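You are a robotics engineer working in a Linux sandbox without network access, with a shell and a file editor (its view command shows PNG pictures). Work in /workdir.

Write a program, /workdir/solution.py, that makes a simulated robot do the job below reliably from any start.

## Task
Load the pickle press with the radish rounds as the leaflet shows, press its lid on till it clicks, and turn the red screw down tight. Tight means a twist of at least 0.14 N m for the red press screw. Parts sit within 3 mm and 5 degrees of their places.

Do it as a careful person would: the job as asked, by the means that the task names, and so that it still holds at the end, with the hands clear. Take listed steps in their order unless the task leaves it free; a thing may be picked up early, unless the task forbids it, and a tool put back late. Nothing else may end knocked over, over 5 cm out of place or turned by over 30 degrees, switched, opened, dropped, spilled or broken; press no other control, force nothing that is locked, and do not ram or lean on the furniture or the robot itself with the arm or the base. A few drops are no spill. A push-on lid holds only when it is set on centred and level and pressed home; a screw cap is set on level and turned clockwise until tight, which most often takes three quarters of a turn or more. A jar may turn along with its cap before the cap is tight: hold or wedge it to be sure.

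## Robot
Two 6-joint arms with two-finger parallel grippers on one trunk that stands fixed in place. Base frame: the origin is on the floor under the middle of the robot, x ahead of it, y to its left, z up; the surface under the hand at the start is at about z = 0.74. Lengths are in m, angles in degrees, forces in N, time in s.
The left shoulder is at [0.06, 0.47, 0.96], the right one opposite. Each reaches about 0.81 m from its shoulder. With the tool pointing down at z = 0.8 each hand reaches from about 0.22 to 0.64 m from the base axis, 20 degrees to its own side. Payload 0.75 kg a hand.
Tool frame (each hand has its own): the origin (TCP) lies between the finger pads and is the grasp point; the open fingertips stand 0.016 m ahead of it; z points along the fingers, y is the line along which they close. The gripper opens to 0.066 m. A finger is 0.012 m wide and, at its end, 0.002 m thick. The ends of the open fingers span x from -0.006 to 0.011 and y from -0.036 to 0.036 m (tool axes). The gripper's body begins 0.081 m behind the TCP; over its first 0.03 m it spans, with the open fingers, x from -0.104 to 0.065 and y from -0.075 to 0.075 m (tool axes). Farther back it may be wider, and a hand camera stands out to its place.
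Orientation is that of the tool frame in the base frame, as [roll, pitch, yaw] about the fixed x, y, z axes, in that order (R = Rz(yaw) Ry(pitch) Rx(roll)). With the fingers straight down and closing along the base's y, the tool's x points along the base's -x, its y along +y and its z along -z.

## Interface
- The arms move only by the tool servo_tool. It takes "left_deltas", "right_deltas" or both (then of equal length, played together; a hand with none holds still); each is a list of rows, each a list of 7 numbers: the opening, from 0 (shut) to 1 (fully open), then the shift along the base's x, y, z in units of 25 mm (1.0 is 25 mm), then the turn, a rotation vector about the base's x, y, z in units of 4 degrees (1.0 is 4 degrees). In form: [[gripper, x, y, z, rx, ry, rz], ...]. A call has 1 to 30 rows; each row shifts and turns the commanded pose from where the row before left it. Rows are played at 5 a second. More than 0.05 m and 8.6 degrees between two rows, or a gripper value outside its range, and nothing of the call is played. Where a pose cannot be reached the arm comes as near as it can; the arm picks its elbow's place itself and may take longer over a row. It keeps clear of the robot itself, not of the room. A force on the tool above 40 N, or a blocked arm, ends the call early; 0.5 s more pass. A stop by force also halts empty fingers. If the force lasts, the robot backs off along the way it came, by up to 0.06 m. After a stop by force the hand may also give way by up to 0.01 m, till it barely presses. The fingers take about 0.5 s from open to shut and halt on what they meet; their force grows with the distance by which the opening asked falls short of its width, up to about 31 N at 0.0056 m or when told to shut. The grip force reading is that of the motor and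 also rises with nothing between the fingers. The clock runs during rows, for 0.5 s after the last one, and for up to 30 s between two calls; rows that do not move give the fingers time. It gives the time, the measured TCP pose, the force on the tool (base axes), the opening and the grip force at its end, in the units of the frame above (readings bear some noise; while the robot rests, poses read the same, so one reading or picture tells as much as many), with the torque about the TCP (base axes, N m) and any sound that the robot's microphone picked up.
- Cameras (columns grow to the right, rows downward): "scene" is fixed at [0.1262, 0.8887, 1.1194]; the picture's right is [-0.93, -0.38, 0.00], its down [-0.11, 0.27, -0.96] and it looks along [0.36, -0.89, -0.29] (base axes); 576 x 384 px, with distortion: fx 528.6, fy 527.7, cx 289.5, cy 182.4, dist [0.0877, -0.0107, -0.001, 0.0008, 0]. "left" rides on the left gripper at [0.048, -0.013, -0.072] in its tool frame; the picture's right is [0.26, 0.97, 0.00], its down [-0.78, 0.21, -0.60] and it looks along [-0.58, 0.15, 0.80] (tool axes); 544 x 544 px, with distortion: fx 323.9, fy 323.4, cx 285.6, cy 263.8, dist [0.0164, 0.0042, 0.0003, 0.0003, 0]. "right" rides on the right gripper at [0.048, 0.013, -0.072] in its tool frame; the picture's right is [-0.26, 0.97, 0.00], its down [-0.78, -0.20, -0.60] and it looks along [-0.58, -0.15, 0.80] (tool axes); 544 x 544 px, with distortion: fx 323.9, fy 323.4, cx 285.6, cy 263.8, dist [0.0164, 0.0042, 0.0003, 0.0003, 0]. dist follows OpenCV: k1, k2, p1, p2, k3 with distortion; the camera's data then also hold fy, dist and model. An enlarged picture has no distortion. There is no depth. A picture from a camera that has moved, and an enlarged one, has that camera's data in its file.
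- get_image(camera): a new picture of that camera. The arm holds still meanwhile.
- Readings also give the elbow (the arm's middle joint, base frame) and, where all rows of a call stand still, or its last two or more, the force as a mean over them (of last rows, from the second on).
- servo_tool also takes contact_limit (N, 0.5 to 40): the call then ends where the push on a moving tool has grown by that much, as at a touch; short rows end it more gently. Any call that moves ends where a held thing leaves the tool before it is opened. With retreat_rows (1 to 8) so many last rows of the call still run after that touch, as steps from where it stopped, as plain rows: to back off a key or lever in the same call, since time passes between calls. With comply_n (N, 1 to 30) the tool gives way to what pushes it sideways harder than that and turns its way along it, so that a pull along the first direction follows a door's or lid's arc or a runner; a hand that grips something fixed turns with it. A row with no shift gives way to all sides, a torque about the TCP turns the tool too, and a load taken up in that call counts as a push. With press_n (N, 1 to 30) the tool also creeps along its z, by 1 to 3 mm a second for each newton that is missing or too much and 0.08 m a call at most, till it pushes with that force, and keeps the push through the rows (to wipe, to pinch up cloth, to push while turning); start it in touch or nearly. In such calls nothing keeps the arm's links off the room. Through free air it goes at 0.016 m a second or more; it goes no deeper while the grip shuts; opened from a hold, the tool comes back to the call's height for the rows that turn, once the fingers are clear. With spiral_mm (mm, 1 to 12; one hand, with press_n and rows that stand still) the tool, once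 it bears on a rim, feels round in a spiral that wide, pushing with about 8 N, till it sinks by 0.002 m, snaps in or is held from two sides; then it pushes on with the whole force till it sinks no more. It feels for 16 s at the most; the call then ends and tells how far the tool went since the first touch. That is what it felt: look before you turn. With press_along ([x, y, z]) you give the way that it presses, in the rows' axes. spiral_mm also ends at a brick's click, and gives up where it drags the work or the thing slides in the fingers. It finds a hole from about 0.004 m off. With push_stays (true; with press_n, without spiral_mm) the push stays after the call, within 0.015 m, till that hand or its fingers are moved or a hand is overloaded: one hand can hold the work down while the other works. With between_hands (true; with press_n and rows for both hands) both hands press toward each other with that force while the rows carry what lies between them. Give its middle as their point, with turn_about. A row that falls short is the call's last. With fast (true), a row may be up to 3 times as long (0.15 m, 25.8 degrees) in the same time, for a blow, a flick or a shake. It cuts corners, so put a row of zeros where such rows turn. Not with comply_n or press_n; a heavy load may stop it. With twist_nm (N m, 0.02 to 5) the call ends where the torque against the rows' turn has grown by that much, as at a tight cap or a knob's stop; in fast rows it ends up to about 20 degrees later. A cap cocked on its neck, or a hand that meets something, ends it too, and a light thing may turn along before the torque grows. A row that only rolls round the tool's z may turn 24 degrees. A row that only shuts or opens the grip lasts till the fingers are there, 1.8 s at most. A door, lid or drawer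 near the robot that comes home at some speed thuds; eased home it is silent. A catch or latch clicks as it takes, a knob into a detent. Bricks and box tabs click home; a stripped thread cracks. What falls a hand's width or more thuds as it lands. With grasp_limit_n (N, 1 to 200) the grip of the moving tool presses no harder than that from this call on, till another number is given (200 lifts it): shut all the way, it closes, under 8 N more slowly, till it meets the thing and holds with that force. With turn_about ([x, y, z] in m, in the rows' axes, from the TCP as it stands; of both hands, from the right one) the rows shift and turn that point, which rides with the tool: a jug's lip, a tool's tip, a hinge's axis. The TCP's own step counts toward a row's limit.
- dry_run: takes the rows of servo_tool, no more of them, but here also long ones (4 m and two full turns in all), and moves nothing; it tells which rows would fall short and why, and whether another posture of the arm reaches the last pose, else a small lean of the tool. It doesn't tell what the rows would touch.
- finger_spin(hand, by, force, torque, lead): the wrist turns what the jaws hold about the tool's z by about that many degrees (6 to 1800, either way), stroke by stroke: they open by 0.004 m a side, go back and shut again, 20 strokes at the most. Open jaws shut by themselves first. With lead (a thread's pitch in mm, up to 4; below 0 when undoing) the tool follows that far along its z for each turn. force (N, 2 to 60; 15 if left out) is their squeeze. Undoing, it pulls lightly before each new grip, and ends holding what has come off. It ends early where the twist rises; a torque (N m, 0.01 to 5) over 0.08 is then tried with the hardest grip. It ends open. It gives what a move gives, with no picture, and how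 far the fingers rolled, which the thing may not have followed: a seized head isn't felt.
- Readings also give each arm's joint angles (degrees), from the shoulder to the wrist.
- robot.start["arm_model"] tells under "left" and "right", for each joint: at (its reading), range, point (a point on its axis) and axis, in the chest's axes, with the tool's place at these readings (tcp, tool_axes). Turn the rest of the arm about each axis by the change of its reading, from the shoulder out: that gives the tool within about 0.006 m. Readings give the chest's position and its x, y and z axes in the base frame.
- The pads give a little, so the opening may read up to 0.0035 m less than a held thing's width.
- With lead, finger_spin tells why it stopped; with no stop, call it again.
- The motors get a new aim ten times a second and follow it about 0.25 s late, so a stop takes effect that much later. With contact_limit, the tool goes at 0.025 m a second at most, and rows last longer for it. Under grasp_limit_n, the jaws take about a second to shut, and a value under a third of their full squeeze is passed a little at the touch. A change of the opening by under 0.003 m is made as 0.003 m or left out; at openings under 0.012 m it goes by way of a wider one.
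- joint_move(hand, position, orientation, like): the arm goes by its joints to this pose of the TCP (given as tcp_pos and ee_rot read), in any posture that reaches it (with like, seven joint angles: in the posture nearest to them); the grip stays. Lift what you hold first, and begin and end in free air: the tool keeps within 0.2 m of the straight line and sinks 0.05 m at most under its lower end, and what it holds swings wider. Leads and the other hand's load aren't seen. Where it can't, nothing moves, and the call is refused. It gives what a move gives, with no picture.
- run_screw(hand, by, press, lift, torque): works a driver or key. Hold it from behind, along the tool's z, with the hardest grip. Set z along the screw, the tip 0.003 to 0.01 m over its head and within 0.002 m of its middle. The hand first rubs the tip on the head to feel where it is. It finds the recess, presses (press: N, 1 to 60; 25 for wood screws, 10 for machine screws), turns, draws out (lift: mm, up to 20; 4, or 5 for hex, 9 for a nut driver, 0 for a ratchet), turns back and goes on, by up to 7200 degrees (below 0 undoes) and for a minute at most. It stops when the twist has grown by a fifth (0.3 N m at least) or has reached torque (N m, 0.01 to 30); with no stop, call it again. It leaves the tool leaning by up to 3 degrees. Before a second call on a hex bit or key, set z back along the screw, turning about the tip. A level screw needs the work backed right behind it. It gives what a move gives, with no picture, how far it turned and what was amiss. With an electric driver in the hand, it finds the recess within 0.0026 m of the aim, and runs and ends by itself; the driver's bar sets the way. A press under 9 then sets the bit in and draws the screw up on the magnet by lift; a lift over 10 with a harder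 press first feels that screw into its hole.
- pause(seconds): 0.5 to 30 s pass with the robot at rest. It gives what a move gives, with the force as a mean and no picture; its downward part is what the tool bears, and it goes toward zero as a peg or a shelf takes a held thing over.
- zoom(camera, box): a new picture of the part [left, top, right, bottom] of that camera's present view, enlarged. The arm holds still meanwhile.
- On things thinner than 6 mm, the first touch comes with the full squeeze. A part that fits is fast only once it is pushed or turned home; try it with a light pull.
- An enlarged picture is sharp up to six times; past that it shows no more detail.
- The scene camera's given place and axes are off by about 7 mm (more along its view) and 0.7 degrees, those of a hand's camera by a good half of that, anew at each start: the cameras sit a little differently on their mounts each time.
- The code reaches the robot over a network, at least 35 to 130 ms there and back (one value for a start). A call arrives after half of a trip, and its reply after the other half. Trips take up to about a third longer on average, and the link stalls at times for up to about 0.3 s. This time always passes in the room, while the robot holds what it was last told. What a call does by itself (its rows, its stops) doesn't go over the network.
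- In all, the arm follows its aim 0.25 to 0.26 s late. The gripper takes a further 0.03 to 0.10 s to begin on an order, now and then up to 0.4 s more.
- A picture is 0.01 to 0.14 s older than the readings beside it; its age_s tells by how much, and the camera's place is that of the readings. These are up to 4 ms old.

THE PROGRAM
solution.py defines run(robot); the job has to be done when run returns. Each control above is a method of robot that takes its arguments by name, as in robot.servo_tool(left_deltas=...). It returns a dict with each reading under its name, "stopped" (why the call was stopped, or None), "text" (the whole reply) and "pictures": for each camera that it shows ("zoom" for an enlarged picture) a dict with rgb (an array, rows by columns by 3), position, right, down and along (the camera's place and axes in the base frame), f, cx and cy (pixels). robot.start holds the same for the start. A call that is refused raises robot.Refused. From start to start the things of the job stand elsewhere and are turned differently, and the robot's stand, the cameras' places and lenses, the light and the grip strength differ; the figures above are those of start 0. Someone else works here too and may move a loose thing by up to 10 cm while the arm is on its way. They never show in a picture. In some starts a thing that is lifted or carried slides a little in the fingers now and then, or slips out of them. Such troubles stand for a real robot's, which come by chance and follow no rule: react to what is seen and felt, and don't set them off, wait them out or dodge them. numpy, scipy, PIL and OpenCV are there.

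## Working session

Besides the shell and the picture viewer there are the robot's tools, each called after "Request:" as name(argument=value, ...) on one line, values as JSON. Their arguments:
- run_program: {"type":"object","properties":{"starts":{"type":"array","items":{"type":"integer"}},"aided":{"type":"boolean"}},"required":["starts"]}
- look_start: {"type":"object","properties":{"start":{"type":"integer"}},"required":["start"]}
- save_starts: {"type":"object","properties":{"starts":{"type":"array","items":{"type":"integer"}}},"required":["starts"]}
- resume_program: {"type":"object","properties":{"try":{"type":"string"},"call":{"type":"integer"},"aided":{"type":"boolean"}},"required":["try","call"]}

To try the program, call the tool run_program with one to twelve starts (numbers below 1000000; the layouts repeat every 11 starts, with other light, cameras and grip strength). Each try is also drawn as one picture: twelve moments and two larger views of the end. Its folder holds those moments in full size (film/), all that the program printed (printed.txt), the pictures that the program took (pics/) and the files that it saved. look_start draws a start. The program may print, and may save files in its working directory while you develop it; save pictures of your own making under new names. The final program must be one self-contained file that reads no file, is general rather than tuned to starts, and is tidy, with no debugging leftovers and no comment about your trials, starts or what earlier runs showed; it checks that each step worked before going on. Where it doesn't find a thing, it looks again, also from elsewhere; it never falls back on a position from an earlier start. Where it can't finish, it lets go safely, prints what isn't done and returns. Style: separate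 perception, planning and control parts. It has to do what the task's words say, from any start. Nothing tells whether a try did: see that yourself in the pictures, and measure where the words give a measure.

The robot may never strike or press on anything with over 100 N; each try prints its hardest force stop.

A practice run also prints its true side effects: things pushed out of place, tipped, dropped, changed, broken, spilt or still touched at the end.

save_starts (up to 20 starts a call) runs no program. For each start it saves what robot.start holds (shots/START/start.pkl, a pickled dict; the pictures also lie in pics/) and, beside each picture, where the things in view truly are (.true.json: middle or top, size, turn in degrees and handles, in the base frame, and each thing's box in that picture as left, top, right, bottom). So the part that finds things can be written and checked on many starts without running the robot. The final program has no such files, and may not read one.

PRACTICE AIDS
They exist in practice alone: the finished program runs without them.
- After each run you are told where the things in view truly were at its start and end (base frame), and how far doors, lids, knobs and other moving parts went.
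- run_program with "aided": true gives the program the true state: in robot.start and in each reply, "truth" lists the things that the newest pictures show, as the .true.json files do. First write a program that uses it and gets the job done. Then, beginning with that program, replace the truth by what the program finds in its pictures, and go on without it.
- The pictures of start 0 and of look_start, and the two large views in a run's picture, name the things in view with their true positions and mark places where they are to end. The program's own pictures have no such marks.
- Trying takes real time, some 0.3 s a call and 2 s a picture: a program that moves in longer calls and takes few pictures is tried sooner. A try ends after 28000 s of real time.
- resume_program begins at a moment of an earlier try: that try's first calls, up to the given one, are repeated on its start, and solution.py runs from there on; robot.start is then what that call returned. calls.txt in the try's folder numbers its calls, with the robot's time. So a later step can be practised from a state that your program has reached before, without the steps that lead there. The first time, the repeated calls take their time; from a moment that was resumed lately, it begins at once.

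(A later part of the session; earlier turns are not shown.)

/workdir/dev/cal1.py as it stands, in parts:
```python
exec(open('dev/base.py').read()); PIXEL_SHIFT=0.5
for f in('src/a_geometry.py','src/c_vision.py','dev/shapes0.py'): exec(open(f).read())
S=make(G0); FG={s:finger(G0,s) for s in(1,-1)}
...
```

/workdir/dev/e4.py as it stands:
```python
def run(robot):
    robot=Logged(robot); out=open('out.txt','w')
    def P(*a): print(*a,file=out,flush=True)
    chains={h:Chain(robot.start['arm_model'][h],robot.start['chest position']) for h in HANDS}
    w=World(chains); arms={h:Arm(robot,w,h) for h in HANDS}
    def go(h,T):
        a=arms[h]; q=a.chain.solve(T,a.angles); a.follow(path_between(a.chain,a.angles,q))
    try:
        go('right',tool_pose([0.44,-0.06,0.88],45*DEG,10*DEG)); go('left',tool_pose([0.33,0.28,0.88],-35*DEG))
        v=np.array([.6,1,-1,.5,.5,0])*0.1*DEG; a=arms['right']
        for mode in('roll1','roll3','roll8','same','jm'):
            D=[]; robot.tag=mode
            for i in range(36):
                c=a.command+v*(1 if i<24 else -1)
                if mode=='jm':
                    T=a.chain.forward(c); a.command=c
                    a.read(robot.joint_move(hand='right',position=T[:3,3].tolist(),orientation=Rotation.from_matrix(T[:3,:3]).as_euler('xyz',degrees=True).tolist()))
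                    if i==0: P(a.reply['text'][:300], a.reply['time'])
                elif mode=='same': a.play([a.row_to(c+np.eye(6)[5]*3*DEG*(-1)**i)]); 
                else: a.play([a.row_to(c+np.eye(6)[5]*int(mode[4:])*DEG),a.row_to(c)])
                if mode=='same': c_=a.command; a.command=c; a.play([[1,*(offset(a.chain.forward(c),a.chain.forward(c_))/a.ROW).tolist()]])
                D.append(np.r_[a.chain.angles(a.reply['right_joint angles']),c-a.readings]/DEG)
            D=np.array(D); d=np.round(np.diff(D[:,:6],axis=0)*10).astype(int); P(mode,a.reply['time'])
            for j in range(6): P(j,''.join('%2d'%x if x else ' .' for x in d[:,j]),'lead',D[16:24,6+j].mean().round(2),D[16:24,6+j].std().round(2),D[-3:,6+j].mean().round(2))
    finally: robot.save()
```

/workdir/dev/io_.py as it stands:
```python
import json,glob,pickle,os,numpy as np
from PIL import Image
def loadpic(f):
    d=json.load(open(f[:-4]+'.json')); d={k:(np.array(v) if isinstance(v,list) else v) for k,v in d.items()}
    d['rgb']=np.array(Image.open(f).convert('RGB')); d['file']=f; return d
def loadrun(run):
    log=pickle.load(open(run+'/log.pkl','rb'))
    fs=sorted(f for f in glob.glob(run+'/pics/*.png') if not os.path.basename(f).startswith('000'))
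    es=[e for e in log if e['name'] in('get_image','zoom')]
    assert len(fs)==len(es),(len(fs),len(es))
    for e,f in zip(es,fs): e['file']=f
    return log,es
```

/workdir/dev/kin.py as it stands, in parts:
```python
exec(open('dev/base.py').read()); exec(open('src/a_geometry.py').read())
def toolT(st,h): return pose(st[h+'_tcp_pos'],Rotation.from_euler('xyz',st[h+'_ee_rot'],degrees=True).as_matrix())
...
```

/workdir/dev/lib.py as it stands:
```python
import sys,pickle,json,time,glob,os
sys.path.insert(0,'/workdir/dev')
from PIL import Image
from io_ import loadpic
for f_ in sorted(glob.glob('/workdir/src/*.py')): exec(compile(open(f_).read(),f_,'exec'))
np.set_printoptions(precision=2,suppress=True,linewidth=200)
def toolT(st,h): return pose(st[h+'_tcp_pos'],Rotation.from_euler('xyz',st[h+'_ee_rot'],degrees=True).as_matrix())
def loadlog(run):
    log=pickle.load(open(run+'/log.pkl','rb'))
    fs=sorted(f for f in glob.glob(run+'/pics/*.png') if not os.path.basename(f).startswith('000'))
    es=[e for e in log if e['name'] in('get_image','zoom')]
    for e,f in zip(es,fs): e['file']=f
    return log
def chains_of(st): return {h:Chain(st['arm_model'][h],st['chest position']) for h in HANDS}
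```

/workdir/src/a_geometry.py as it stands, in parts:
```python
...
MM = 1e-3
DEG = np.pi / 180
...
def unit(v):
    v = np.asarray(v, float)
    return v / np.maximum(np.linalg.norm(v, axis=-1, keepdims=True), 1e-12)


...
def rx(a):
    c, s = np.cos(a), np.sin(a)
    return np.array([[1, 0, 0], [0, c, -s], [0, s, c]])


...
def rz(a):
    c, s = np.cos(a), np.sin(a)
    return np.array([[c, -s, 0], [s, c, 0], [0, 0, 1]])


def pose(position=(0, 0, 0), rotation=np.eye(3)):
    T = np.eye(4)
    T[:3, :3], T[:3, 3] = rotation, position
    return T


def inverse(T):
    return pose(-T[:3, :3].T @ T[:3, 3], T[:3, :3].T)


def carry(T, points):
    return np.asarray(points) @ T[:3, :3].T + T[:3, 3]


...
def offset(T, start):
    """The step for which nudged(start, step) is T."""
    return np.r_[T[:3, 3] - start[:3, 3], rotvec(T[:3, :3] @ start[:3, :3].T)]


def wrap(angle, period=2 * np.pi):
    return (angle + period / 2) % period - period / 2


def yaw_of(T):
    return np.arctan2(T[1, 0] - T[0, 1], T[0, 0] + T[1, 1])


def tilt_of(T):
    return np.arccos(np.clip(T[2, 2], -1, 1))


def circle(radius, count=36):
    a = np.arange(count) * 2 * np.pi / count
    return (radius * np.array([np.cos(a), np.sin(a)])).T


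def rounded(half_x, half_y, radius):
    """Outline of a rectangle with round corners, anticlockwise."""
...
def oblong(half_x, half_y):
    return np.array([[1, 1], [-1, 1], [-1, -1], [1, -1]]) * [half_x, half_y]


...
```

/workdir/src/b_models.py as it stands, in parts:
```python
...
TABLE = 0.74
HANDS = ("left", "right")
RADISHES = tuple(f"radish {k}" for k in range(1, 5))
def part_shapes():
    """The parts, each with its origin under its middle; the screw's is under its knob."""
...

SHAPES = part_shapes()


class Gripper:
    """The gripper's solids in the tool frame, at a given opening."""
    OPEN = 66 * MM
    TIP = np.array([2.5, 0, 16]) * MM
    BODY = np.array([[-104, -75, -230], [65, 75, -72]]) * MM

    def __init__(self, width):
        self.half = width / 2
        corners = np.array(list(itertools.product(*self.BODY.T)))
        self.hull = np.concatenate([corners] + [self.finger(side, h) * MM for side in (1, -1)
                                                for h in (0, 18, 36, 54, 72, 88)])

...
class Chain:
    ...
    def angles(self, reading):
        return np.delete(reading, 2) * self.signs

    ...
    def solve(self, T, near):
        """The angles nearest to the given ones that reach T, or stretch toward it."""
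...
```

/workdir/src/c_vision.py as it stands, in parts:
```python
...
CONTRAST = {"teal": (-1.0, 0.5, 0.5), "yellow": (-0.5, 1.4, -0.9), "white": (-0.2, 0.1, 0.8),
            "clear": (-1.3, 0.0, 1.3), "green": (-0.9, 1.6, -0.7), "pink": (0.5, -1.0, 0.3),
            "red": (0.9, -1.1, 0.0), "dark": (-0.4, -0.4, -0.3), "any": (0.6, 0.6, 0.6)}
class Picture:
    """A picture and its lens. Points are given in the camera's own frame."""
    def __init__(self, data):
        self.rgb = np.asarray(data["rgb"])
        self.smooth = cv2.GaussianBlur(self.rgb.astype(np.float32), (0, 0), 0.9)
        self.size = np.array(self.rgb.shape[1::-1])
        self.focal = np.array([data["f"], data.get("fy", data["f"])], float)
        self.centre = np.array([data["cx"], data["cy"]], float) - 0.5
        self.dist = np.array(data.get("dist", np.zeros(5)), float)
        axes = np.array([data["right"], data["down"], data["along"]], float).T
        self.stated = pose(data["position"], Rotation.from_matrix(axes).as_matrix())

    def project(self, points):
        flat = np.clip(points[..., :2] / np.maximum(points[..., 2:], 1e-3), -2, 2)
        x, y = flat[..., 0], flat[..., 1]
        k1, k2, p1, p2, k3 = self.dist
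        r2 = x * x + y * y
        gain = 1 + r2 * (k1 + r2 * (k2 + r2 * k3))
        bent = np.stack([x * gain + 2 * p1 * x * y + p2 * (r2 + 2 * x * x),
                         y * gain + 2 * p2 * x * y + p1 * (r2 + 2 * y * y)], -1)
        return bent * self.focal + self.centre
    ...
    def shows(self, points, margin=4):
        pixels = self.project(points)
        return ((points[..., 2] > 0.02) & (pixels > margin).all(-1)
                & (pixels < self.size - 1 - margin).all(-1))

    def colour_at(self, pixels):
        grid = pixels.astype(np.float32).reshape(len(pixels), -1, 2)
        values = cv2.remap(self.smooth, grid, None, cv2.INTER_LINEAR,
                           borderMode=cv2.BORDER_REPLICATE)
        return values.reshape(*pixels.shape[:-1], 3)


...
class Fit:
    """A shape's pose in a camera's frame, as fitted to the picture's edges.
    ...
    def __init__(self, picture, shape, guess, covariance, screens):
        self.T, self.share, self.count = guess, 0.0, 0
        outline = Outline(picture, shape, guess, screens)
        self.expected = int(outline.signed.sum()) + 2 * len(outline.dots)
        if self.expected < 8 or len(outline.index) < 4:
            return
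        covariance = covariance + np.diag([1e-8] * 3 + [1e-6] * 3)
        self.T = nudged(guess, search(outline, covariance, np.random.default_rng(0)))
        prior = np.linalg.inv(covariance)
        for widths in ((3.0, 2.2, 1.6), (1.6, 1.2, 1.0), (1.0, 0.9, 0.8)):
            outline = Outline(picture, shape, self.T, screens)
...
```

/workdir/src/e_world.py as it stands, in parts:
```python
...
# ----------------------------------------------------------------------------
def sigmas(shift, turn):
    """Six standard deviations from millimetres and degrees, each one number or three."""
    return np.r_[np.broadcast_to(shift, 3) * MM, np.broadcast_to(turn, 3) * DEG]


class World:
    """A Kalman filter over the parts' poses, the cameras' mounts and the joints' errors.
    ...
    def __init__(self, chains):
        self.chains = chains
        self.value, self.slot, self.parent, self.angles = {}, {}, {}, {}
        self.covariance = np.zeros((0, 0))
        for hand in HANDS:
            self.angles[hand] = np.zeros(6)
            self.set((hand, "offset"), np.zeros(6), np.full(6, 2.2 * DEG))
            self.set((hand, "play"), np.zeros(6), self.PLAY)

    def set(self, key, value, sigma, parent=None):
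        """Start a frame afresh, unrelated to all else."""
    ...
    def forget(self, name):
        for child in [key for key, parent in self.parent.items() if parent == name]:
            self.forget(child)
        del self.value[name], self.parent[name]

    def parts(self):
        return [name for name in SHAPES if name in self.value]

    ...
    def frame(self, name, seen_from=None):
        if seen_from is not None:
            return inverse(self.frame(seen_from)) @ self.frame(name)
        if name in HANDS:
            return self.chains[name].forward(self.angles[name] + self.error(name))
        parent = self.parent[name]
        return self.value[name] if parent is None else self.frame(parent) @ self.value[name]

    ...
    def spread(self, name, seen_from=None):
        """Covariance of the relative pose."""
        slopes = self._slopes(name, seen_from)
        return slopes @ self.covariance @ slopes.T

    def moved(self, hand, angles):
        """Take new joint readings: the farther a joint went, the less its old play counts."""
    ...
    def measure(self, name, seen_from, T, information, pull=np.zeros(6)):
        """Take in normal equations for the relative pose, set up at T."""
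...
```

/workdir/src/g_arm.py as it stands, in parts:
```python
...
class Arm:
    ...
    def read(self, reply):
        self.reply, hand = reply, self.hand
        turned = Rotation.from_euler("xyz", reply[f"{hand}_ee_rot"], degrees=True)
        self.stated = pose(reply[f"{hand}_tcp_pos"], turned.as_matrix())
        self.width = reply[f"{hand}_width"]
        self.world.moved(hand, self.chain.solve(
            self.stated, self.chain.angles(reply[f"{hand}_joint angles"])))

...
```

View /workdir/tmp/m.png

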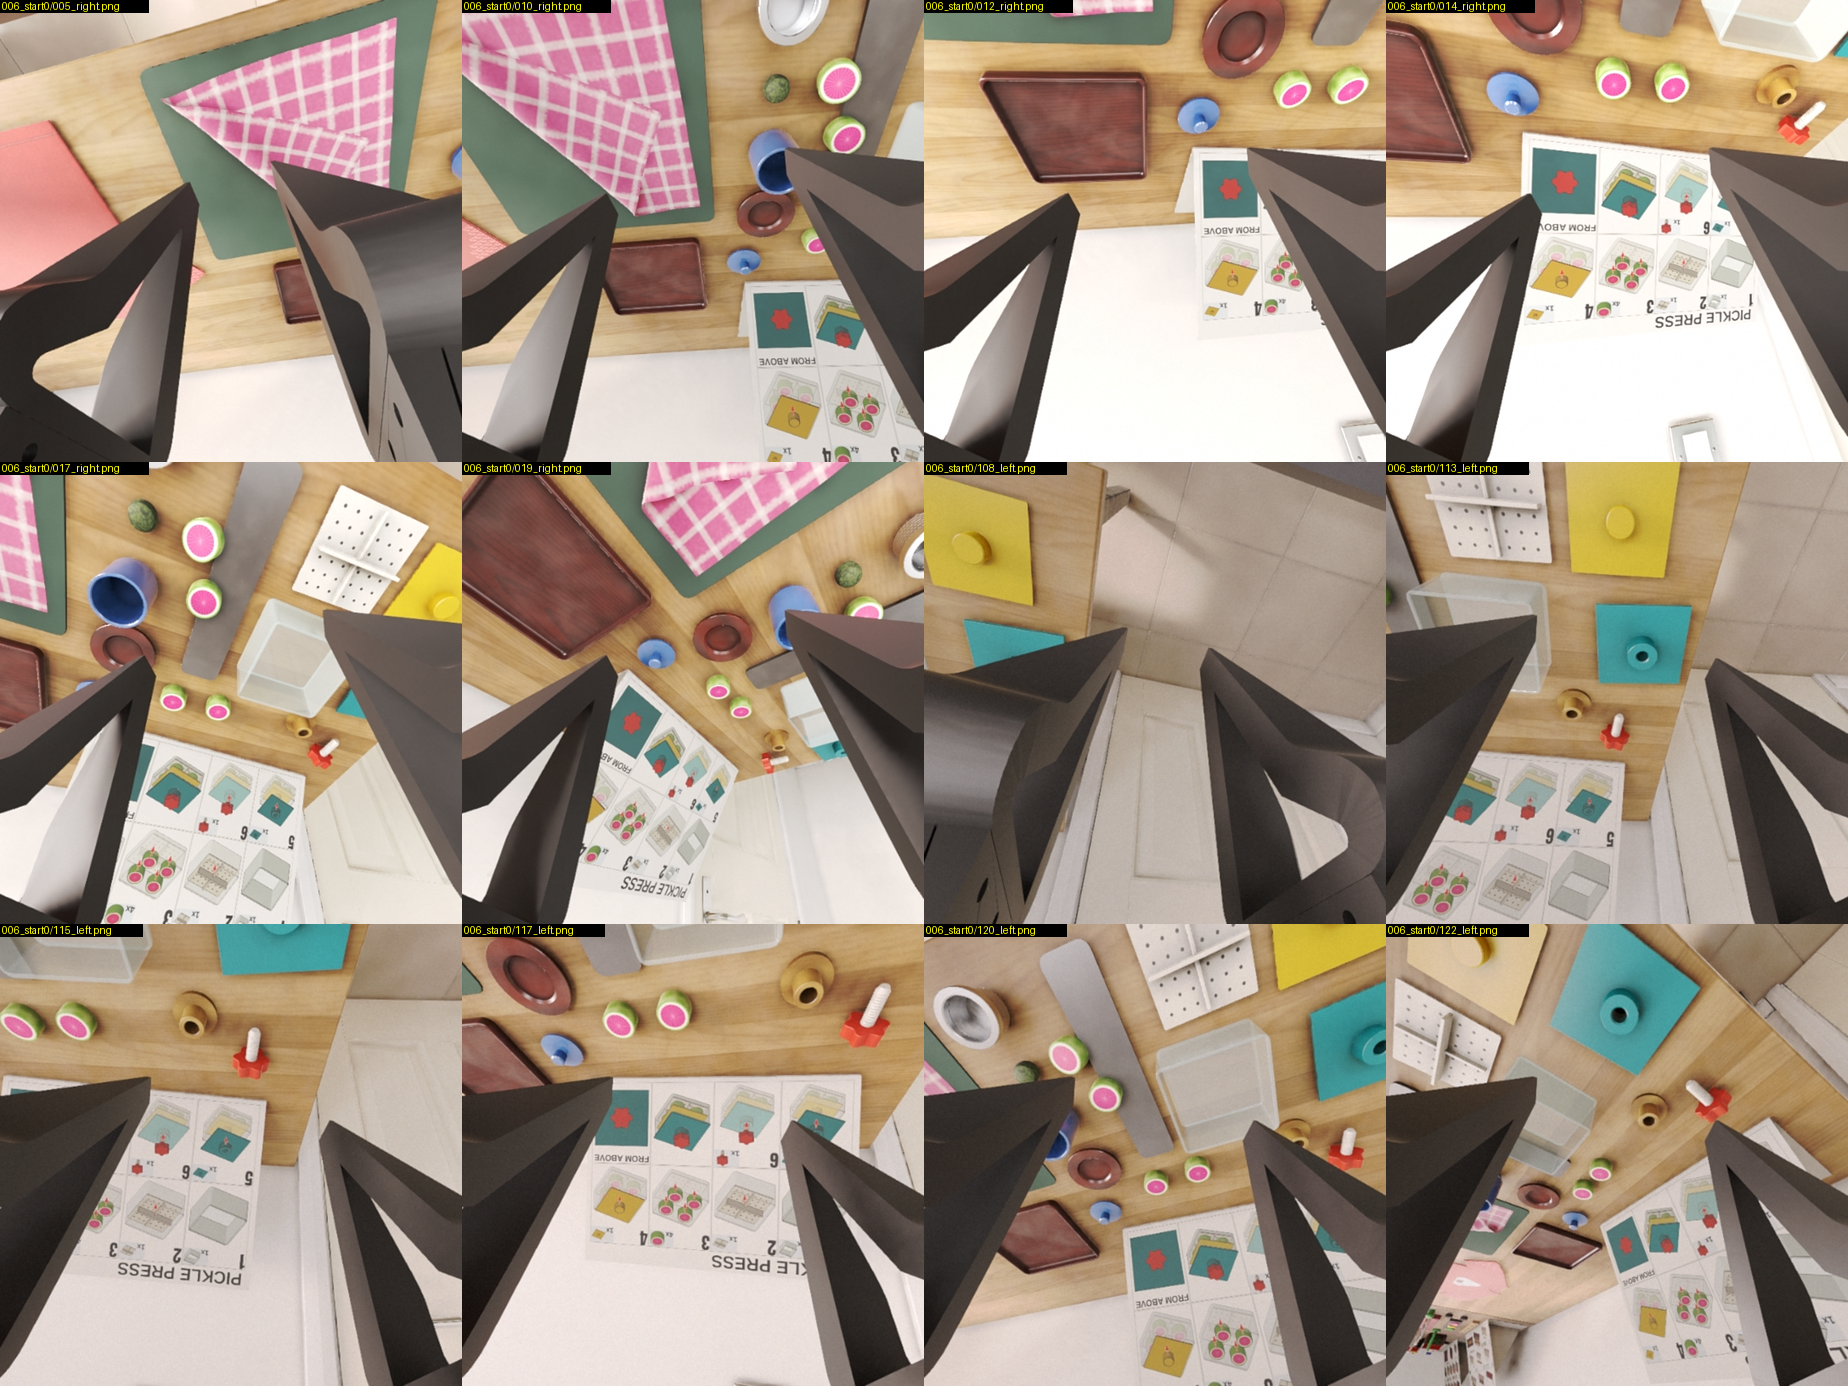

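```bash
cd /workdir
cat > src/d_search.py <<'EOF'
# ----------------------------------------------------------------------------
# Perception, part 2: where in a picture a part may be
# ----------------------------------------------------------------------------
CELL = 2 * MM
CELLS = np.stack(np.meshgrid(np.arange(0.12, 0.76, CELL), np.arange(-0.46, 0.46, CELL)), -1)

# The outlines by which a part is spotted: colour, height and polygon, in millimetres.
MARKS = {"lid": [("teal", 12, oblong(58, 58))],
         "plate": [("yellow", 5, oblong(52.7, 52.7))],
         "rack": [("white", 7, oblong(53, 53))],
         "tub": [("clear", 66, rounded(58, 58, 8)), ("clear", 3, rounded(58, 58, 8))],
         "radish": [("pink", 25, circle(14.4)), ("green", 23, circle(19.6))],
         "screw": [("red", 22, circle(19))]}


def top_view(picture, camera, height):
    """The picture as it falls on a level plane over the table, and the cells that it shows."""
    points = carry(inverse(camera), np.dstack([CELLS, np.full(CELLS.shape[:2], TABLE + height)]))
    return picture.colour_at(picture.project(points)), picture.shows(points)


def stencil(outline, yaw):
    """Two kernels that hold the inward normals along a turned outline."""
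    half = int(np.linalg.norm(outline, axis=1).max() * MM / CELL) + 4
    area = np.zeros((2 * half + 1,) * 2, np.uint8)
    corners = (outline * MM / CELL) @ rz(yaw)[:2, :2].T + half
    cv2.fillPoly(area, [np.rint(corners * 16).astype(np.int32)], 255, cv2.LINE_AA, 4)
    normals = np.array(np.gradient(area.astype(np.float32)))
    return normals / np.linalg.norm(normals, axis=0).sum()


def spots(picture, camera, kind, count):
    """The likeliest places and turns of such a part on the table, the best first."""
    yaws = [0.0] if kind in ("radish", "screw") else np.arange(-45, 45, 6) * DEG
    scores = np.zeros((len(yaws), *CELLS.shape[:2]), np.float32)
    for colour, height, outline in MARKS[kind]:
        view, shown = top_view(picture, camera, height * MM)
        tint = cv2.GaussianBlur(view @ np.float32(CONTRAST[colour]), (0, 0),
                                3.0 if kind == "screw" else 1.3)
        slope = np.array(np.gradient(tint))
        slope *= shown / np.hypot(np.linalg.norm(slope, axis=0), 8.0 if kind == "screw" else 4.0)
        for score, yaw in zip(scores, yaws):
            for field, kernel in zip(slope, stencil(outline, yaw)):
                score += cv2.filter2D(field, -1, kernel, borderType=cv2.BORDER_CONSTANT)
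    best = scores.max(0) / len(MARKS[kind])
    rows, columns = np.nonzero((best == ndimage.maximum_filter(best, 15)) & (best > 0.3))
    order = np.argsort(-best[rows, columns])[:count]
    return [(CELLS[r, c], yaws[scores[:, r, c].argmax()], best[r, c])
            for r, c in zip(rows[order], columns[order])]
EOF
cat > dev/t1.py <<'EOF'
exec(open('/workdir/dev/lib.py').read())
KIND={'pickle press tub':'tub','drain rack':'rack','pressure plate':'plate','radish round':'radish','pickle press lid':'lid','red press screw':'screw'}
def truth(start):
    th={}
    for f in glob.glob(f'/workdir/shots/{start%11}/pics/*.true.json')+glob.glob(f'/workdir/shots/{start%11+11}/pics/*.true.json'):
        for t in json.load(open(f))['things']:
            if 'centre' in t: th[(t['name'],tuple(np.round(t['centre'][:2],2)))]=t
    return list(th.values())
if __name__=='__main__':
  stats={}
  for s in [0]+list(range(100,110)):
    log=loadlog(f'runs/006_start{s}'); th=truth(s)
    for e in log:
        if e['tag']!='survey' or e['name']!='get_image': continue
        pic=Picture(loadpic(e['file'])); C=pic.stated
        for kind in MARKS:
            t0=time.time(); sp=spots(pic,C,kind,8); dt=time.time()-t0
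            tr=[np.array(t['centre']) for t in th if KIND.get(t['name'])==kind]
            for k,(xy,yaw,sc) in enumerate(sp):
                ok=min(np.linalg.norm(xy-t[:2]) for t in tr)<0.035
                stats.setdefault((kind,ok),[]).append((sc,k))
  for k,v in sorted(stats.items()):
    v=np.array(v); print(k,len(v),np.percentile(v[:,0],[0,10,25,50,75,90,99,100]),np.bincount(v[:,1].astype(int)))
  print(dt)
EOF
time python3 dev/t1.py
```

```text
('lid', np.False_) 530 [0.3  0.32 0.34 0.38 0.42 0.49 0.61 0.96] [62 89 79 72 67 61 52 48]
('lid', np.True_) 75 [0.3  0.34 0.4  0.59 0.88 0.96 0.98 0.99] [47 10  8  2  2  2  2  2]
('plate', np.False_) 489 [0.3  0.31 0.32 0.34 0.37 0.43 0.71 0.74] [89 86 75 63 58 49 40 29]
('plate', np.True_) 37 [0.32 0.35 0.39 0.49 0.68 0.9  0.95 0.95] [16 13  4  1  1  1  1]
('rack', np.False_) 833 [0.3  0.33 0.36 0.41 0.47 0.53 0.86 0.94] [ 96  99 105 109 107 108 108 101]
('rack', np.True_) 41 [0.37 0.43 0.47 0.57 0.71 0.81 0.92 0.94] [14 11  5  1  3  2  1  4]
('radish', np.False_) 85 [0.3  0.31 0.32 0.34 0.37 0.38 0.45 0.45] [13 12 17 14 11  8  5  5]
('radish', np.True_) 202 [0.3  0.35 0.38 0.42 0.48 0.53 0.63 0.68] [88 65 30 17  2]
('screw', np.False_) 498 [0.3  0.32 0.35 0.39 0.48 0.55 0.71 0.81] [62 99 89 78 57 47 36 30]
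('screw', np.True_) 60 [0.31 0.43 0.51 0.61 0.67 0.72 0.79 0.8 ] [46  7  3  1  2  1]
('tub', np.False_) 305 [0.3  0.31 0.31 0.34 0.38 0.44 0.56 0.62] [61 65 63 43 31 21 11 10]
('tub', np.True_) 56 [0.31 0.33 0.36 0.44 0.59 0.64 0.7  0.73] [33 12  3  5  0  0  3]
0.03358006477355957
real	2m11.746s
user	2m2.456s
sys	0m3.459s
```

```bash
cd /workdir && python3 - <<'EOF'
import re
s=open('src/d_search.py').read()
s=s.replace('''    points = carry(inverse(camera), np.dstack([CELLS, np.full(CELLS.shape[:2], TABLE + height)]))
    return picture.colour_at(picture.project(points)), picture.shows(points)
''','''    points = carry(inverse(camera), np.dstack([CELLS, np.full(CELLS.shape[:2], TABLE + height)]))
    pixels = picture.project(points).astype(np.float32)
    shown = cv2.remap(picture.open, pixels, None, cv2.INTER_NEAREST) > 0
    return picture.colour_at(pixels), shown & (points[..., 2] > 0.02)
''')
s+='''

def resting_poses(kind, place, yaw):
    """The ways in which a part may lie there, each with its standard deviations."""
    def at(height, rotation):
        return pose([*place, TABLE + height * MM], rotation)

    if kind == "screw":
        return [(at(24, rz(turn) @ rx(np.pi / 2)) @ pose([0, 0, -7.6 * MM]),
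                 sigmas((6, 6, 4), (4, 4, 12))) for turn in np.arange(0, 360, 30) * DEG]
    if kind == "radish":
        return [(at(3, np.eye(3)), sigmas((4, 4, 4), (10, 10, 0.1)))]
    return [(at(0, rz(yaw + turn)), sigmas((4, 4, 0.15), (0.08, 0.08, 4)))
            for turn in ((0, np.pi / 2) if kind == "rack" else (0,))]
'''
open('src/d_search.py','w').write(s)

s=open('src/c_vision.py').read()
s=s.replace('''        self.stated = pose(data["position"], Rotation.from_matrix(axes).as_matrix())
''','''        self.stated = pose(data["position"], Rotation.from_matrix(axes).as_matrix())
        self.open = np.pad(np.ones(self.size[::-1] - 12, np.uint8), 6)

    def cover(self, triangles):
        """Mark the pixels behind these triangles, and a rim round them, as not open."""
        for corners in self.project(triangles[(triangles[..., 2] > 0.004).all(1)]):
            corners = np.rint(corners).astype(np.int32)
            cv2.fillConvexPoly(self.open, corners, 0)
            cv2.polylines(self.open, [corners], True, 0, 14)
''')
s=s.replace("self.T, self.share, self.count = guess, 0.0, 0\n","self.T, self.share, self.count, self.score = guess, 0.0, 0, -np.inf\n")
s=s.rstrip('\n')+'''
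        self.score = (match > 0.25).sum() - 0.6 * len(match)
        self.surprise = offset(self.T, guess) @ prior @ offset(self.T, guess)
'''
open('src/c_vision.py','w').write(s)

s=open('src/b_models.py').read()
s=s.replace('''SHAPES = part_shapes()
''','''SHAPES = part_shapes()


def kind_of(name):
    return name.split()[0]


def other(hand):
    return HANDS[hand == "left"]


def camera_of(hand):
    return f"{hand} camera"
''')
open('src/b_models.py','w').write(s)
s=open('src/e_world.py').read()
s=s.replace('''def sigmas(shift, turn):
    """Six standard deviations from millimetres and degrees, each one number or three."""
    return np.r_[np.broadcast_to(shift, 3) * MM, np.broadcast_to(turn, 3) * DEG]


''','')
s=s.replace("self.value, self.slot, self.parent, self.angles = {}, {}, {}, {}","self.value, self.slot, self.parent, self.angles, self.width = {}, {}, {}, {}, {}")
open('src/e_world.py','w').write(s)
s=open('src/a_geometry.py').read()
s=s.replace('''def wrap(angle''','''def sigmas(shift, turn):
    """Six standard deviations from millimetres and degrees, each one number or three."""
    return np.r_[np.broadcast_to(shift, 3) * MM, np.broadcast_to(turn, 3) * DEG]


def wrap(angle''')
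open('src/a_geometry.py','w').write(s)
EOF
cat > src/ee_eyes.py <<'EOF'
# ----------------------------------------------------------------------------
# Perception, part 4: looking
# ----------------------------------------------------------------------------
class View:
    """One picture of a hand's camera, and what the world learns from it."""

    def __init__(self, world, hand, picture):
        self.world, self.hand, self.picture = world, hand, picture
        self.camera = camera_of(hand)
        picture.cover(self.hands())

    def hands(self):
        """The grippers' triangles in the camera's frame."""
        return np.concatenate([carry(self.world.frame(hand, self.camera),
                                     Gripper(self.world.width[hand]).screens(hand != self.hand))
                               for hand in HANDS])

    def screens(self, name):
        """All that may hide the part."""
        return np.concatenate([self.hands()] + [
            carry(self.world.frame(part, self.camera), SHAPES[part].triangles)
            for part in self.world.parts() if part != name])

    def accept(self, name, fit):
        """Take in a fit, but trust it no further than the model's edges are exact."""
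        points = fit.outline.points
        middle = points.mean(0)
        distance, radius = np.linalg.norm(middle), np.linalg.norm(points.std(0)) + MM
        edge = 0.08 * MM + 0.25 * distance / self.picture.focal[0]
        root = np.zeros((6, 7))
        root[:3, :3] = edge * np.eye(3)
        root[:3, 6] = 0.8 * edge * middle / radius
        root[3:, 3:6] = edge / radius * np.eye(3)
        damping = np.linalg.inv(np.eye(6) + fit.information @ root @ root.T)
        self.world.measure(name, self.camera, fit.T, damping @ fit.information, damping @ fit.pull)

    def fingers(self):
        """Learn from the fingers how the camera sits on the hand."""
        fit = Fit(self.picture, Gripper(self.world.width[self.hand]).fingers(),
                  self.world.frame(self.hand, self.camera),
                  self.world.spread(self.hand, self.camera), np.zeros((0, 3, 3)))
        if fit.share > 0.6:
            self.accept(self.hand, fit)
        return fit.share > 0.6

    def fit(self, name, covariance):
        return Fit(self.picture, SHAPES[name], self.world.frame(name, self.camera),
                   covariance, self.screens(name))

    def track(self, name):
        """True if the part is seen, False if it is missed, None if this view can't tell."""
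        fit = self.fit(name, self.world.spread(name, self.camera))
        if fit.expected < 16:
            return None
        if fit.share < 0.66 or fit.surprise > 30:
            return False
        self.accept(name, fit)
        return True

    def find(self, name):
        """Search the picture for a part whose place is not known."""
        world, kind = self.world, kind_of(name)
        for place, yaw, _ in spots(self.picture, world.frame(self.camera), kind, 6):
            if any(np.linalg.norm(world.frame(part)[:2, 3] - place) < 25 * MM
                   for part in world.parts()):
                continue
            tries = []
            for T, sigma in resting_poses(kind, place, yaw):
                world.set(name, T, sigma)
                ray = unit(world.frame(name, self.camera)[:3, 3])
                information = np.linalg.inv(world.spread(name, self.camera))
                information[:3, :3] += (np.eye(3) - np.outer(ray, ray)) / (8 * MM) ** 2
                tries.append((self.fit(name, np.linalg.inv(information)), T, sigma))
            fit, T, sigma = max(tries, key=lambda t: t[0].score)
            if self.convinced(kind, fit):
                world.set(name, T, sigma * [20, 20, 1, 1, 1, 5])
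                self.accept(name, fit)
                return True
            world.forget(name)
        return False

    def convinced(self, kind, fit):
        return fit.share > 0.8 and fit.count > 20 and fit.surprise < 20
EOF
cat > dev/t2.py <<'EOF'
exec(open('/workdir/dev/t1.py').read().split("if __name__")[0])
from multiprocessing import Pool
cv2.setNumThreads(1)
def draw(pic,fits,sc=1):
    im=cv2.resize(pic.rgb,None,fx=sc,fy=sc,interpolation=cv2.INTER_CUBIC)
    for F in fits:
        if not hasattr(F,'match'): continue
        o=F.outline
        for p,m,sg in zip(pic.project(carry(F.T,o.shape.points[o.index])),F.match,o.signed):
            cv2.circle(im,tuple(np.round(((p+.5)*sc-.5)*8).astype(int)),7,((0,255,0) if sg else (0,0,255)) if m>0.25 else ((255,0,0) if sg else (255,128,255)),-1,cv2.LINE_AA,3)
        for p in pic.project(carry(F.T,o.shape.dots[F.dot_index])): cv2.circle(im,tuple(np.round(((p+.5)*sc-.5)*8).astype(int)),10,(0,255,255),-1,cv2.LINE_AA,3)
    return im
def replay(s):
    run=f'runs/006_start{s}'; log=loadlog(run); th=truth(s); st=log[0]
    w=World(chains_of(st)); mount={}; rows=[]; out=[]
    def read(e):
        for h in HANDS:
            w.width[h]=e[h+'_width']; w.moved(h,w.chains[h].solve(toolT(e,h),w.chains[h].angles(e[h+'_joint angles'])))
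    read(st)
    for h in HANDS:
        mount[h]=inverse(toolT(st,h))@Picture(loadpic(f'{run}/pics/000_{h}.png')).stated
        w.set(camera_of(h),mount[h],sigmas(3,.4),h)
    class V(View):
        def convinced(self,kind,fit):
            if fit.count<8: return False
            T=w.frame(self.camera)@fit.T
            d=min(np.linalg.norm(T[:2,3]-np.array(t['centre'][:2])) for t in th if KIND.get(t['name'])==kind)
            o=fit.outline; col=np.median(self.picture.colour_at((o.pixels-2.5*o.normals)[o.signed]),0) if o.signed.any() else np.zeros(3)
            rows.append((s,kind,d<.03,fit.share,fit.count,fit.expected,fit.score,fit.surprise,len(fit.match),(fit.match>.25).mean(),*col))
            return d<.03 and View.convinced(self,kind,fit)
    for e in log[1:]:
        if 'left_width' in e: read(e)
        if e['name']!='get_image' or e['tag'] not in('fingers','survey'): continue
        h=e['args']['camera']; pic=Picture(loadpic(e['file']))
        w.moved(h,w.chains[h].solve(pic.stated@inverse(mount[h]),w.angles[h]))
        v=V(w,h,pic)
        if e['tag']=='fingers':
            if w.width[h]<.04: ok=v.fingers(); out.append(f'{h} fingers {ok} {offset(w.value[camera_of(h)],mount[h])/sigmas(1,1)}')
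            continue
        res={n:v.track(n) for n in w.parts()}
        for n in ('lid','plate','rack',*RADISHES,'screw','tub'):
            if n not in w.value:
                if kind_of(n)=='radish' and res.get('nor'): continue
                if v.find(n): res[n]='F'
                elif kind_of(n)=='radish': res['nor']=1
        out.append(e['file'][-14:]+' '+' '.join(f'{k}:{str(x)[:2]}' for k,x in res.items() if x is not None and k!='nor'))
    for n in w.parts():
        T=w.frame(n); c=carry(T,[0,0,{'tub':33,'rack':12.5,'plate':11,'lid':17,'radish':11,'screw':-12.6}[kind_of(n)]*MM])
        t=min((t for t in th if KIND.get(t['name'])==kind_of(n)),key=lambda t:np.linalg.norm(c-t['centre']))
        out.append(f"  {n} err {(c-t['centre'])/MM} sig {np.sqrt(np.diag(w.spread(n)))/sigmas(1,1)} yaw {yaw_of(T)/DEG:.1f} vs {t['yaw']} tilt {tilt_of(T)/DEG:.1f} vs {t['tilt']}")
    out.append(f'missing {set(SHAPES)-set(w.parts())}')
    return s,rows,out
if __name__=='__main__':
    with Pool(2) as p: R=p.map(replay,[int(a) for a in sys.argv[1:]] or [0]+list(range(100,110)))
    pickle.dump(R,open('tmp/t2.pkl','wb'))
    for s,rows,out in R[:2]: print(s); print('\n'.join(out))
EOF
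export OMP_NUM_THREADS=1 OPENBLAS_NUM_THREADS=1; time python3 dev/t2.py 0 104
```

```text
0
right fingers True [-1.4   1.42  3.77 -0.27  0.02 -0.6 ]
/010_right.png radish 1:F radish 2:F
/012_right.png radish 3:F radish 4:F
/014_right.png radish 3:Tr radish 4:Tr
/017_right.png radish 1:Tr radish 2:Tr radish 3:Tr radish 4:Tr rack:F tub:F
/019_right.png tub:Tr radish 1:Tr radish 3:Tr radish 4:Tr
left fingers True [ 2.27  0.62 -1.   -0.25  0.11 -0.1 ]
s/113_left.png tub:Tr rack:Tr lid:F plate:F screw:F
s/115_left.png tub:Tr lid:Tr screw:Tr radish 3:Tr radish 4:Tr
s/117_left.png tub:Tr screw:Tr radish 3:Tr radish 4:Tr
s/120_left.png tub:Tr rack:Tr plate:Tr lid:Tr screw:Tr radish 1:Tr radish 2:Tr radish 3:Tr radish 4:Fa
s/122_left.png tub:Tr rack:Tr plate:Fa lid:Tr screw:Tr radish 3:Tr radish 4:Tr
  tub err [3.62 4.55 0.01] sig [1.73 1.7  0.14 0.07 0.07 0.25] yaw 0.4 vs -90.0 tilt 0.0 vs 0
  rack err [ 3.98  2.99 -0.49] sig [1.7  1.44 0.15 0.08 0.08 0.3 ] yaw 92.9 vs -88.0 tilt 0.0 vs 0
  plate err [ 2.18  2.57 -0.  ] sig [1.71 1.47 0.15 0.08 0.08 0.39] yaw 2.7 vs -88.0 tilt 0.0 vs 0
  lid err [ 1.47  5.14 -0.02] sig [1.78 1.72 0.15 0.08 0.08 0.29] yaw 4.9 vs -86.0 tilt 0.0 vs 0
  screw err [2.24 7.44 0.04] sig [1.92 2.15 0.81 0.62 0.56 0.5 ] yaw 84.5 vs 84.0 tilt 89.5 vs 90
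  radish 1 err [6.84 3.41 0.74] sig [1.78 1.52 0.89 0.7  0.73 0.5 ] yaw 0.3 vs -105.0 tilt 14.5 vs 15
  radish 2 err [6.36 4.44 0.69] sig [1.82 1.65 1.1  0.85 0.85 0.5 ] yaw 0.1 vs -90.0 tilt 0.6 vs 0
  radish 3 err [4.94 6.4  0.46] sig [1.94 2.03 0.63 0.64 0.64 0.5 ] yaw -0.0 vs 79.0 tilt 1.1 vs 0
  radish 4 err [6.28 6.45 0.66] sig [2.03 2.03 0.69 0.67 0.66 0.5 ] yaw 0.0 vs 79.0 tilt 1.1 vs 0
missing set()
104
right fingers True [-1.34 -1.04  1.72  0.01  0.07 -0.11]
/010_right.png rack:F radish 1:F radish 2:F tub:F
/012_right.png tub:Tr radish 3:F radish 4:F
/014_right.png tub:Tr radish 3:Tr radish 4:Tr
/017_right.png tub:Tr rack:Tr radish 1:Tr radish 2:Tr radish 3:Fa lid:F plate:F
/019_right.png tub:Tr rack:Tr lid:Tr radish 1:Tr radish 2:Tr radish 3:Tr radish 4:Tr screw:F
left fingers True [ 2.43  2.95  4.01 -0.02  0.32 -0.11]
s/028_left.png tub:Tr plate:Tr lid:Tr
s/030_left.png lid:Tr screw:Tr
s/032_left.png tub:Tr screw:Tr radish 3:Tr radish 4:Tr
s/035_left.png tub:Tr rack:Tr plate:Tr lid:Tr screw:Fa radish 1:Tr radish 3:Fa radish 4:Tr
s/037_left.png tub:Tr plate:Fa lid:Tr screw:Tr radish 3:Fa radish 4:Fa
  tub err [1.77 0.52 0.01] sig [1.65 1.63 0.14 0.07 0.07 0.23] yaw 0.1 vs -90.0 tilt 0.0 vs 0
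  rack err [ 1.44  0.24 -0.48] sig [1.61 1.36 0.15 0.08 0.08 0.29] yaw 99.9 vs -80.0 tilt 0.0 vs 0
  plate err [ 1.05  0.51 -0.01] sig [1.68 1.35 0.15 0.08 0.08 0.31] yaw -9.2 vs -99.0 tilt 0.0 vs 0
  lid err [ 1.91  0.72 -0.03] sig [1.72 1.6  0.14 0.08 0.08 0.26] yaw -2.1 vs -92.0 tilt 0.0 vs 0
  screw err [1.92 0.49 1.1 ] sig [1.73 1.88 0.55 0.7  0.61 0.58] yaw -120.7 vs -121.0 tilt 90.5 vs 90
  radish 1 err [1.46 0.13 1.88] sig [1.64 1.38 0.61 0.64 0.66 0.49] yaw -0.0 vs 179.0 tilt 0.3 vs 0
  radish 2 err [2.07 0.07 1.93] sig [1.67 1.5  0.73 0.75 0.75 0.5 ] yaw 0.0 vs -9.0 tilt 0.8 vs 0
  radish 3 err [2.2  0.15 1.11] sig [1.77 1.9  0.64 0.77 0.75 0.5 ] yaw -0.0 vs 122.0 tilt 1.5 vs 0
  radish 4 err [ 1.75 -0.19  1.12] sig [1.83 1.93 0.68 0.72 0.72 0.5 ] yaw 0.0 vs 82.0 tilt 1.2 vs 0
missing set()
real	0m14.388s
user	0m21.010s
sys	0m0.293s
```

```bash
cd /workdir && export OMP_NUM_THREADS=1 OPENBLAS_NUM_THREADS=1; time python3 dev/t2.py >/dev/null; cat > tmp/a.py <<'EOF'
import pickle,numpy as np
np.set_printoptions(precision=2,suppress=True,linewidth=200)
R=pickle.load(open('tmp/t2.pkl','rb'))
for s,rows,out in R:
    print(s,[o for o in out if 'missing' in o or 'fingers' in o], sum(o.count(':Fa') for o in out), sum(o.count(':Tr') for o in out))
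    for o in out:
        if ' err ' in o and ('screw' in o or 'rack' in o or ('radish' in o and not o.endswith('vs 0'))): print('    ',o.split('sig')[0],o.split(']')[-1])
rows=[r for _,rs,_ in R for r in rs]
for k in ('lid','plate','rack','tub','radish','screw'):
    for ok in (True,False):
        a=np.array([r[3:] for r in rows if r[1]==k and r[2]==ok])
        if not len(a): continue
        a=a[np.argsort(-a[:,0])]
        print(k,ok,len(a))
        if ok: print('  share',a[:,0]); print('  all',a[:,6]); print('  surp',a[:,4].round())
        else: print(a[:3])
EOF
python3 tmp/a.py
```

```text
0 ['right fingers True [-1.4   1.42  3.77 -0.27  0.02 -0.6 ]', 'left fingers True [ 2.27  0.62 -1.   -0.25  0.11 -0.1 ]', 'missing set()'] 2 35
       rack err [ 3.98  2.99 -0.49]   yaw 92.9 vs -88.0 tilt 0.0 vs 0
       screw err [2.24 7.44 0.04]   yaw 84.5 vs 84.0 tilt 89.5 vs 90
       radish 1 err [6.84 3.41 0.74]   yaw 0.3 vs -105.0 tilt 14.5 vs 15
100 ['right fingers False [0. 0. 0. 0. 0. 0.]', 'left fingers True [-2.67 -1.73  4.02  0.44  0.07 -0.22]', "missing {'radish 4'}"] 4 33
       rack err [ 4.81  4.6  -0.5 ]   yaw 86.8 vs -94.0 tilt 0.0 vs 0
       screw err [5.87 6.9  0.57]   yaw 28.8 vs 30.0 tilt 90.1 vs 90
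       radish 3 err [5.85 5.7  0.88]   yaw -0.0 vs -51.0 tilt 15.0 vs 15
101 ['right fingers True [-2.81  0.94 -4.81 -0.19 -0.02  0.04]', 'left fingers True [ 3.13 -0.78 -6.53 -0.18 -0.13  0.05]', 'missing set()'] 3 36
       rack err [ 0.47 -2.86 -0.5 ]   yaw 89.2 vs -90.0 tilt 0.0 vs 0
       screw err [ 1.36 -7.52  0.34]   yaw -23.4 vs -22.0 tilt 89.9 vs 90
102 ['right fingers True [-6.46 -1.58  8.44  0.16  0.24  0.08]', 'left fingers True [-1.84 -2.58 -2.24 -0.1  -0.08  0.13]', 'missing set()'] 2 32
       rack err [-3.58 -3.45 -0.52]   yaw 98.7 vs -81.0 tilt 0.0 vs 0
       screw err [-2.4  -6.19  0.11]   yaw -177.5 vs -177.0 tilt 90.5 vs 90
       radish 4 err [-5.19 -4.54 -1.56]   yaw 0.0 vs 139.0 tilt 21.2 vs 23
103 ['right fingers False [0. 0. 0. 0. 0. 0.]', 'left fingers True [-5.81 -0.31 -2.49  0.01 -0.2  -0.29]', 'missing set()'] 6 34
       rack err [-1.67 -2.63 -0.51]   yaw 84.7 vs -95.0 tilt 0.0 vs 0
       screw err [-0.84 -3.48  0.52]   yaw -108.2 vs -108.0 tilt 90.7 vs 90
104 ['right fingers True [-1.34 -1.04  1.72  0.01  0.07 -0.11]', 'left fingers True [ 2.43  2.95  4.01 -0.02  0.32 -0.11]', 'missing set()'] 6 33
       rack err [ 1.44  0.24 -0.48]   yaw 99.9 vs -80.0 tilt 0.0 vs 0
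       screw err [1.92 0.49 1.1 ]   yaw -120.7 vs -121.0 tilt 90.5 vs 90
105 ['right fingers True [ 2.63  0.46 -3.43  0.04  0.14  0.04]', 'left fingers True [-5.56 -1.34  4.61  0.04  0.31 -0.41]', "missing {'radish 4'}"] 4 23
       rack err [-2.5  -2.48 -0.51]   yaw 89.6 vs -90.0 tilt 0.0 vs 0
       screw err [-3.62 -4.67  0.26]   yaw -101.8 vs -101.0 tilt 90.1 vs 90
       radish 1 err [-3.82 -3.55 -0.54]   yaw -0.7 vs 3.0 tilt 23.4 vs 22
106 ['right fingers True [ 0.33  2.38  1.77 -0.02  0.26  0.12]', 'left fingers True [ 4.61  1.4  -3.47  0.1   0.59 -0.27]', 'missing set()'] 6 35
       rack err [ 8.42  1.24 -0.48]   yaw 11.0 vs 11.0 tilt 0.0 vs 0
       screw err [8.26 1.06 0.73]   yaw -5.4 vs -4.0 tilt 90.2 vs 90
107 ['right fingers True [-5.57  2.66  0.21 -0.17  0.05  0.19]', 'left fingers True [-3.57 -0.7   5.75  0.22  0.35 -0.03]', 'missing set()'] 4 28
       rack err [ 2.17 -1.56 -0.53]   yaw 96.8 vs -83.0 tilt 0.0 vs 0
       screw err [ 2.76 -3.89  0.29]   yaw -145.3 vs -145.0 tilt 90.6 vs 90
108 ['right fingers False [0. 0. 0. 0. 0. 0.]', 'left fingers True [-1.47  3.49  2.04  0.17  0.14 -0.14]', "missing {'radish 4'}"] 1 23
       rack err [ 1.02 -2.12 -0.47]   yaw 95.2 vs -85.0 tilt 0.0 vs 0
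       screw err [ 2.71 -0.5   0.78]   yaw 161.8 vs 161.0 tilt 89.9 vs 90
       radish 1 err [ 2.53 -1.21  1.98]   yaw 0.3 vs 103.0 tilt 19.2 vs 19
109 ['right fingers True [-3.99  2.06  3.96 -0.25  0.21 -0.56]', 'left fingers True [-1.27 -1.02 -0.05  0.14  0.21 -0.14]', 'missing set()'] 4 28
       rack err [ 1.73  3.47 -0.51]   yaw 88.6 vs -92.0 tilt 0.0 vs 0
       screw err [0.91 5.84 0.65]   yaw 58.3 vs 59.0 tilt 89.9 vs 90
       radish 2 err [3.08 4.99 0.85]   yaw -0.3 vs 153.0 tilt 15.1 vs 15
       radish 3 err [2.85 3.12 0.9 ]   yaw -0.0 vs 60.0 tilt 25.1 vs 26
lid True 14
  share [1.   1.   1.   1.   1.   1.   1.   1.   1.   1.   0.87 0.85 0.82 0.7 ]
  all [0.99 0.96 0.99 0.98 0.96 0.98 0.79 0.96 0.98 0.99 0.76 0.75 0.86 0.43]
  surp [2. 1. 1. 1. 9. 0. 0. 1. 0. 2. 1. 1. 3. 6.]
lid False 168
[[  1.    53.    53.     7.8    1.02 137.     0.66 211.07 209.9  203.67]
 [  0.97 101.   104.    45.6   14.02 219.     0.81 232.45 216.16 202.49]
 [  0.91  43.    47.    21.2    1.05  83.     0.86  88.5   98.97  82.23]]
plate True 11
  share [1.   1.   1.   1.   1.   1.   1.   1.   1.   1.   0.97]
  all [0.97 0.97 0.99 0.96 0.96 0.97 1.   0.98 0.96 0.94 0.96]
  surp [1. 1. 2. 1. 0. 1. 1. 0. 1. 1. 0.]
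plate False 108
[[  0.65  45.    69.   -10.6    1.34 106.     0.5  205.13 188.2  193.  ]
 [  0.56  53.    95.    -4.6   15.78 161.     0.57 254.4  232.62 238.81]
 [  0.52  36.    69.     2.6    1.11 124.     0.62 174.8  146.43  97.59]]
rack True 11
  share [1.   1.   1.   1.   1.   1.   1.   1.   1.   0.99 0.98]
  all [0.83 1.   1.   0.9  0.95 0.93 0.92 0.93 0.96 0.91 1.  ]
  surp [2. 1. 1. 3. 1. 3. 2. 5. 3. 1. 0.]
rack False 144
[[  0.54  44.    82.     9.8    0.84 132.     0.67 176.83 179.75 168.45]
 [  0.5   32.    64.    -4.     0.3  115.     0.57 132.43 101.25  94.13]
 [  0.48  43.    89.   -29.     4.83 180.     0.44 115.2   84.74  78.33]]
tub True 12
  share [1.   1.   1.   1.   0.98 0.96 0.95 0.95 0.94 0.84 0.81 0.76]
  all [0.98 0.75 0.99 1.   0.99 0.84 0.96 0.94 0.92 0.83 0.87 0.68]
  surp [ 3. 11.  2.  1.  3.  1.  1.  2.  3.  1.  2.  2.]
tub False 60
[[  0.7   46.    66.   -22.8    2.82 133.     0.43 221.7  217.6  213.32]
 [  0.69  49.    71.    -6.4    4.23 124.     0.55 208.08 204.18 198.85]
 [  0.67  47.    70.   -10.     9.24 125.     0.52 193.03 185.05 175.96]]
radish True 88
  share [1.   1.   1.   1.   1.   1.   1.   1.   1.   1.   1.   1.   1.   1.   1.   1.   1.   1.   1.   1.   1.   1.   1.   0.96 0.96 0.94 0.93 0.93 0.91 0.9  0.89 0.89 0.89 0.86 0.85 0.85 0.85 0.84 0.83
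 0.81 0.8  0.8  0.8  0.79 0.79 0.79 0.79 0.78 0.77 0.76 0.76 0.76 0.76 0.76 0.76 0.75 0.75 0.75 0.74 0.74 0.74 0.73 0.73 0.72 0.72 0.72 0.72 0.72 0.71 0.7  0.7  0.7  0.69 0.69 0.69 0.68 0.68 0.65
 0.63 0.63 0.62 0.62 0.62 0.62 0.62 0.62 0.6  0.6 ]
  all [0.89 0.9  0.98 0.84 0.82 0.85 0.97 0.83 0.82 0.89 0.8  0.82 0.86 0.86 1.   0.98 0.86 1.   0.88 0.86 0.81 0.8  0.88 0.85 0.83 0.92 0.95 0.9  0.72 0.87 0.83 0.79 0.88 0.85 0.79 0.82 0.85 0.86 0.88
 0.73 0.78 0.83 0.8  0.67 0.79 0.77 0.84 0.83 0.78 0.76 0.78 0.75 0.75 0.8  0.8  0.75 0.8  0.81 0.79 0.79 0.79 0.79 0.79 0.69 0.78 0.79 0.75 0.78 0.77 0.72 0.76 0.71 0.7  0.76 0.76 0.73 0.71 0.74
 0.73 0.7  0.69 0.72 0.71 0.71 0.64 0.7  0.58 0.6 ]
  surp [ 2.  0.  0.  0.  2.  0.  0.  1.  4.  5.  0.  1.  2.  5.  1.  3.  4.  4.  6.  1.  3. 12.  0.  4.  4.  2. 11.  2.  0.  2.  0.  6.  1.  2.  2.  1.  3.  2.  2.  4.  1.  3.  2.  7.  4.  8.  2.  3.  7.
  1.  6.  1.  1.  2.  3.  3.  5.  3.  2.  7.  7.  1.  1.  5.  2.  7.  2.  2.  3.  3.  1.  0.  0.  2.  9.  2.  2.  1.  2.  2.  1.  1.  1.  3.  0.  1.  2.  0.]
radish False 35
[[  0.48  24.    50.    -7.2   18.4   62.     0.48 254.37 231.53 238.98]
 [  0.38  20.    52.    -9.8    2.73  63.     0.44 205.02 182.94 190.77]
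 [  0.38  23.    60.   -15.4    6.23  74.     0.39 204.91 186.33 192.28]]
screw True 14
  share [1.   1.   1.   1.   1.   1.   1.   0.97 0.96 0.96 0.88 0.75 0.74 0.58]
  all [0.86 0.98 0.98 0.94 0.99 0.87 0.95 0.82 0.97 0.9  0.76 0.77 0.79 0.65]
  surp [14.  7. 11.  3.  3. 13.  5. 12.  5. 11. 12.  7.  3. 14.]
screw False 56
[[  1.    42.    42.    23.2   23.61  63.     0.97 250.25 132.49  98.83]
 [  1.    26.    26.    16.     8.97  45.     0.96 231.82  99.57  70.85]
 [  1.    24.    24.     9.    17.25  35.     0.86 225.2  124.59 101.04]]
real	1m0.605s
user	1m45.894s
sys	0m0.889s
```

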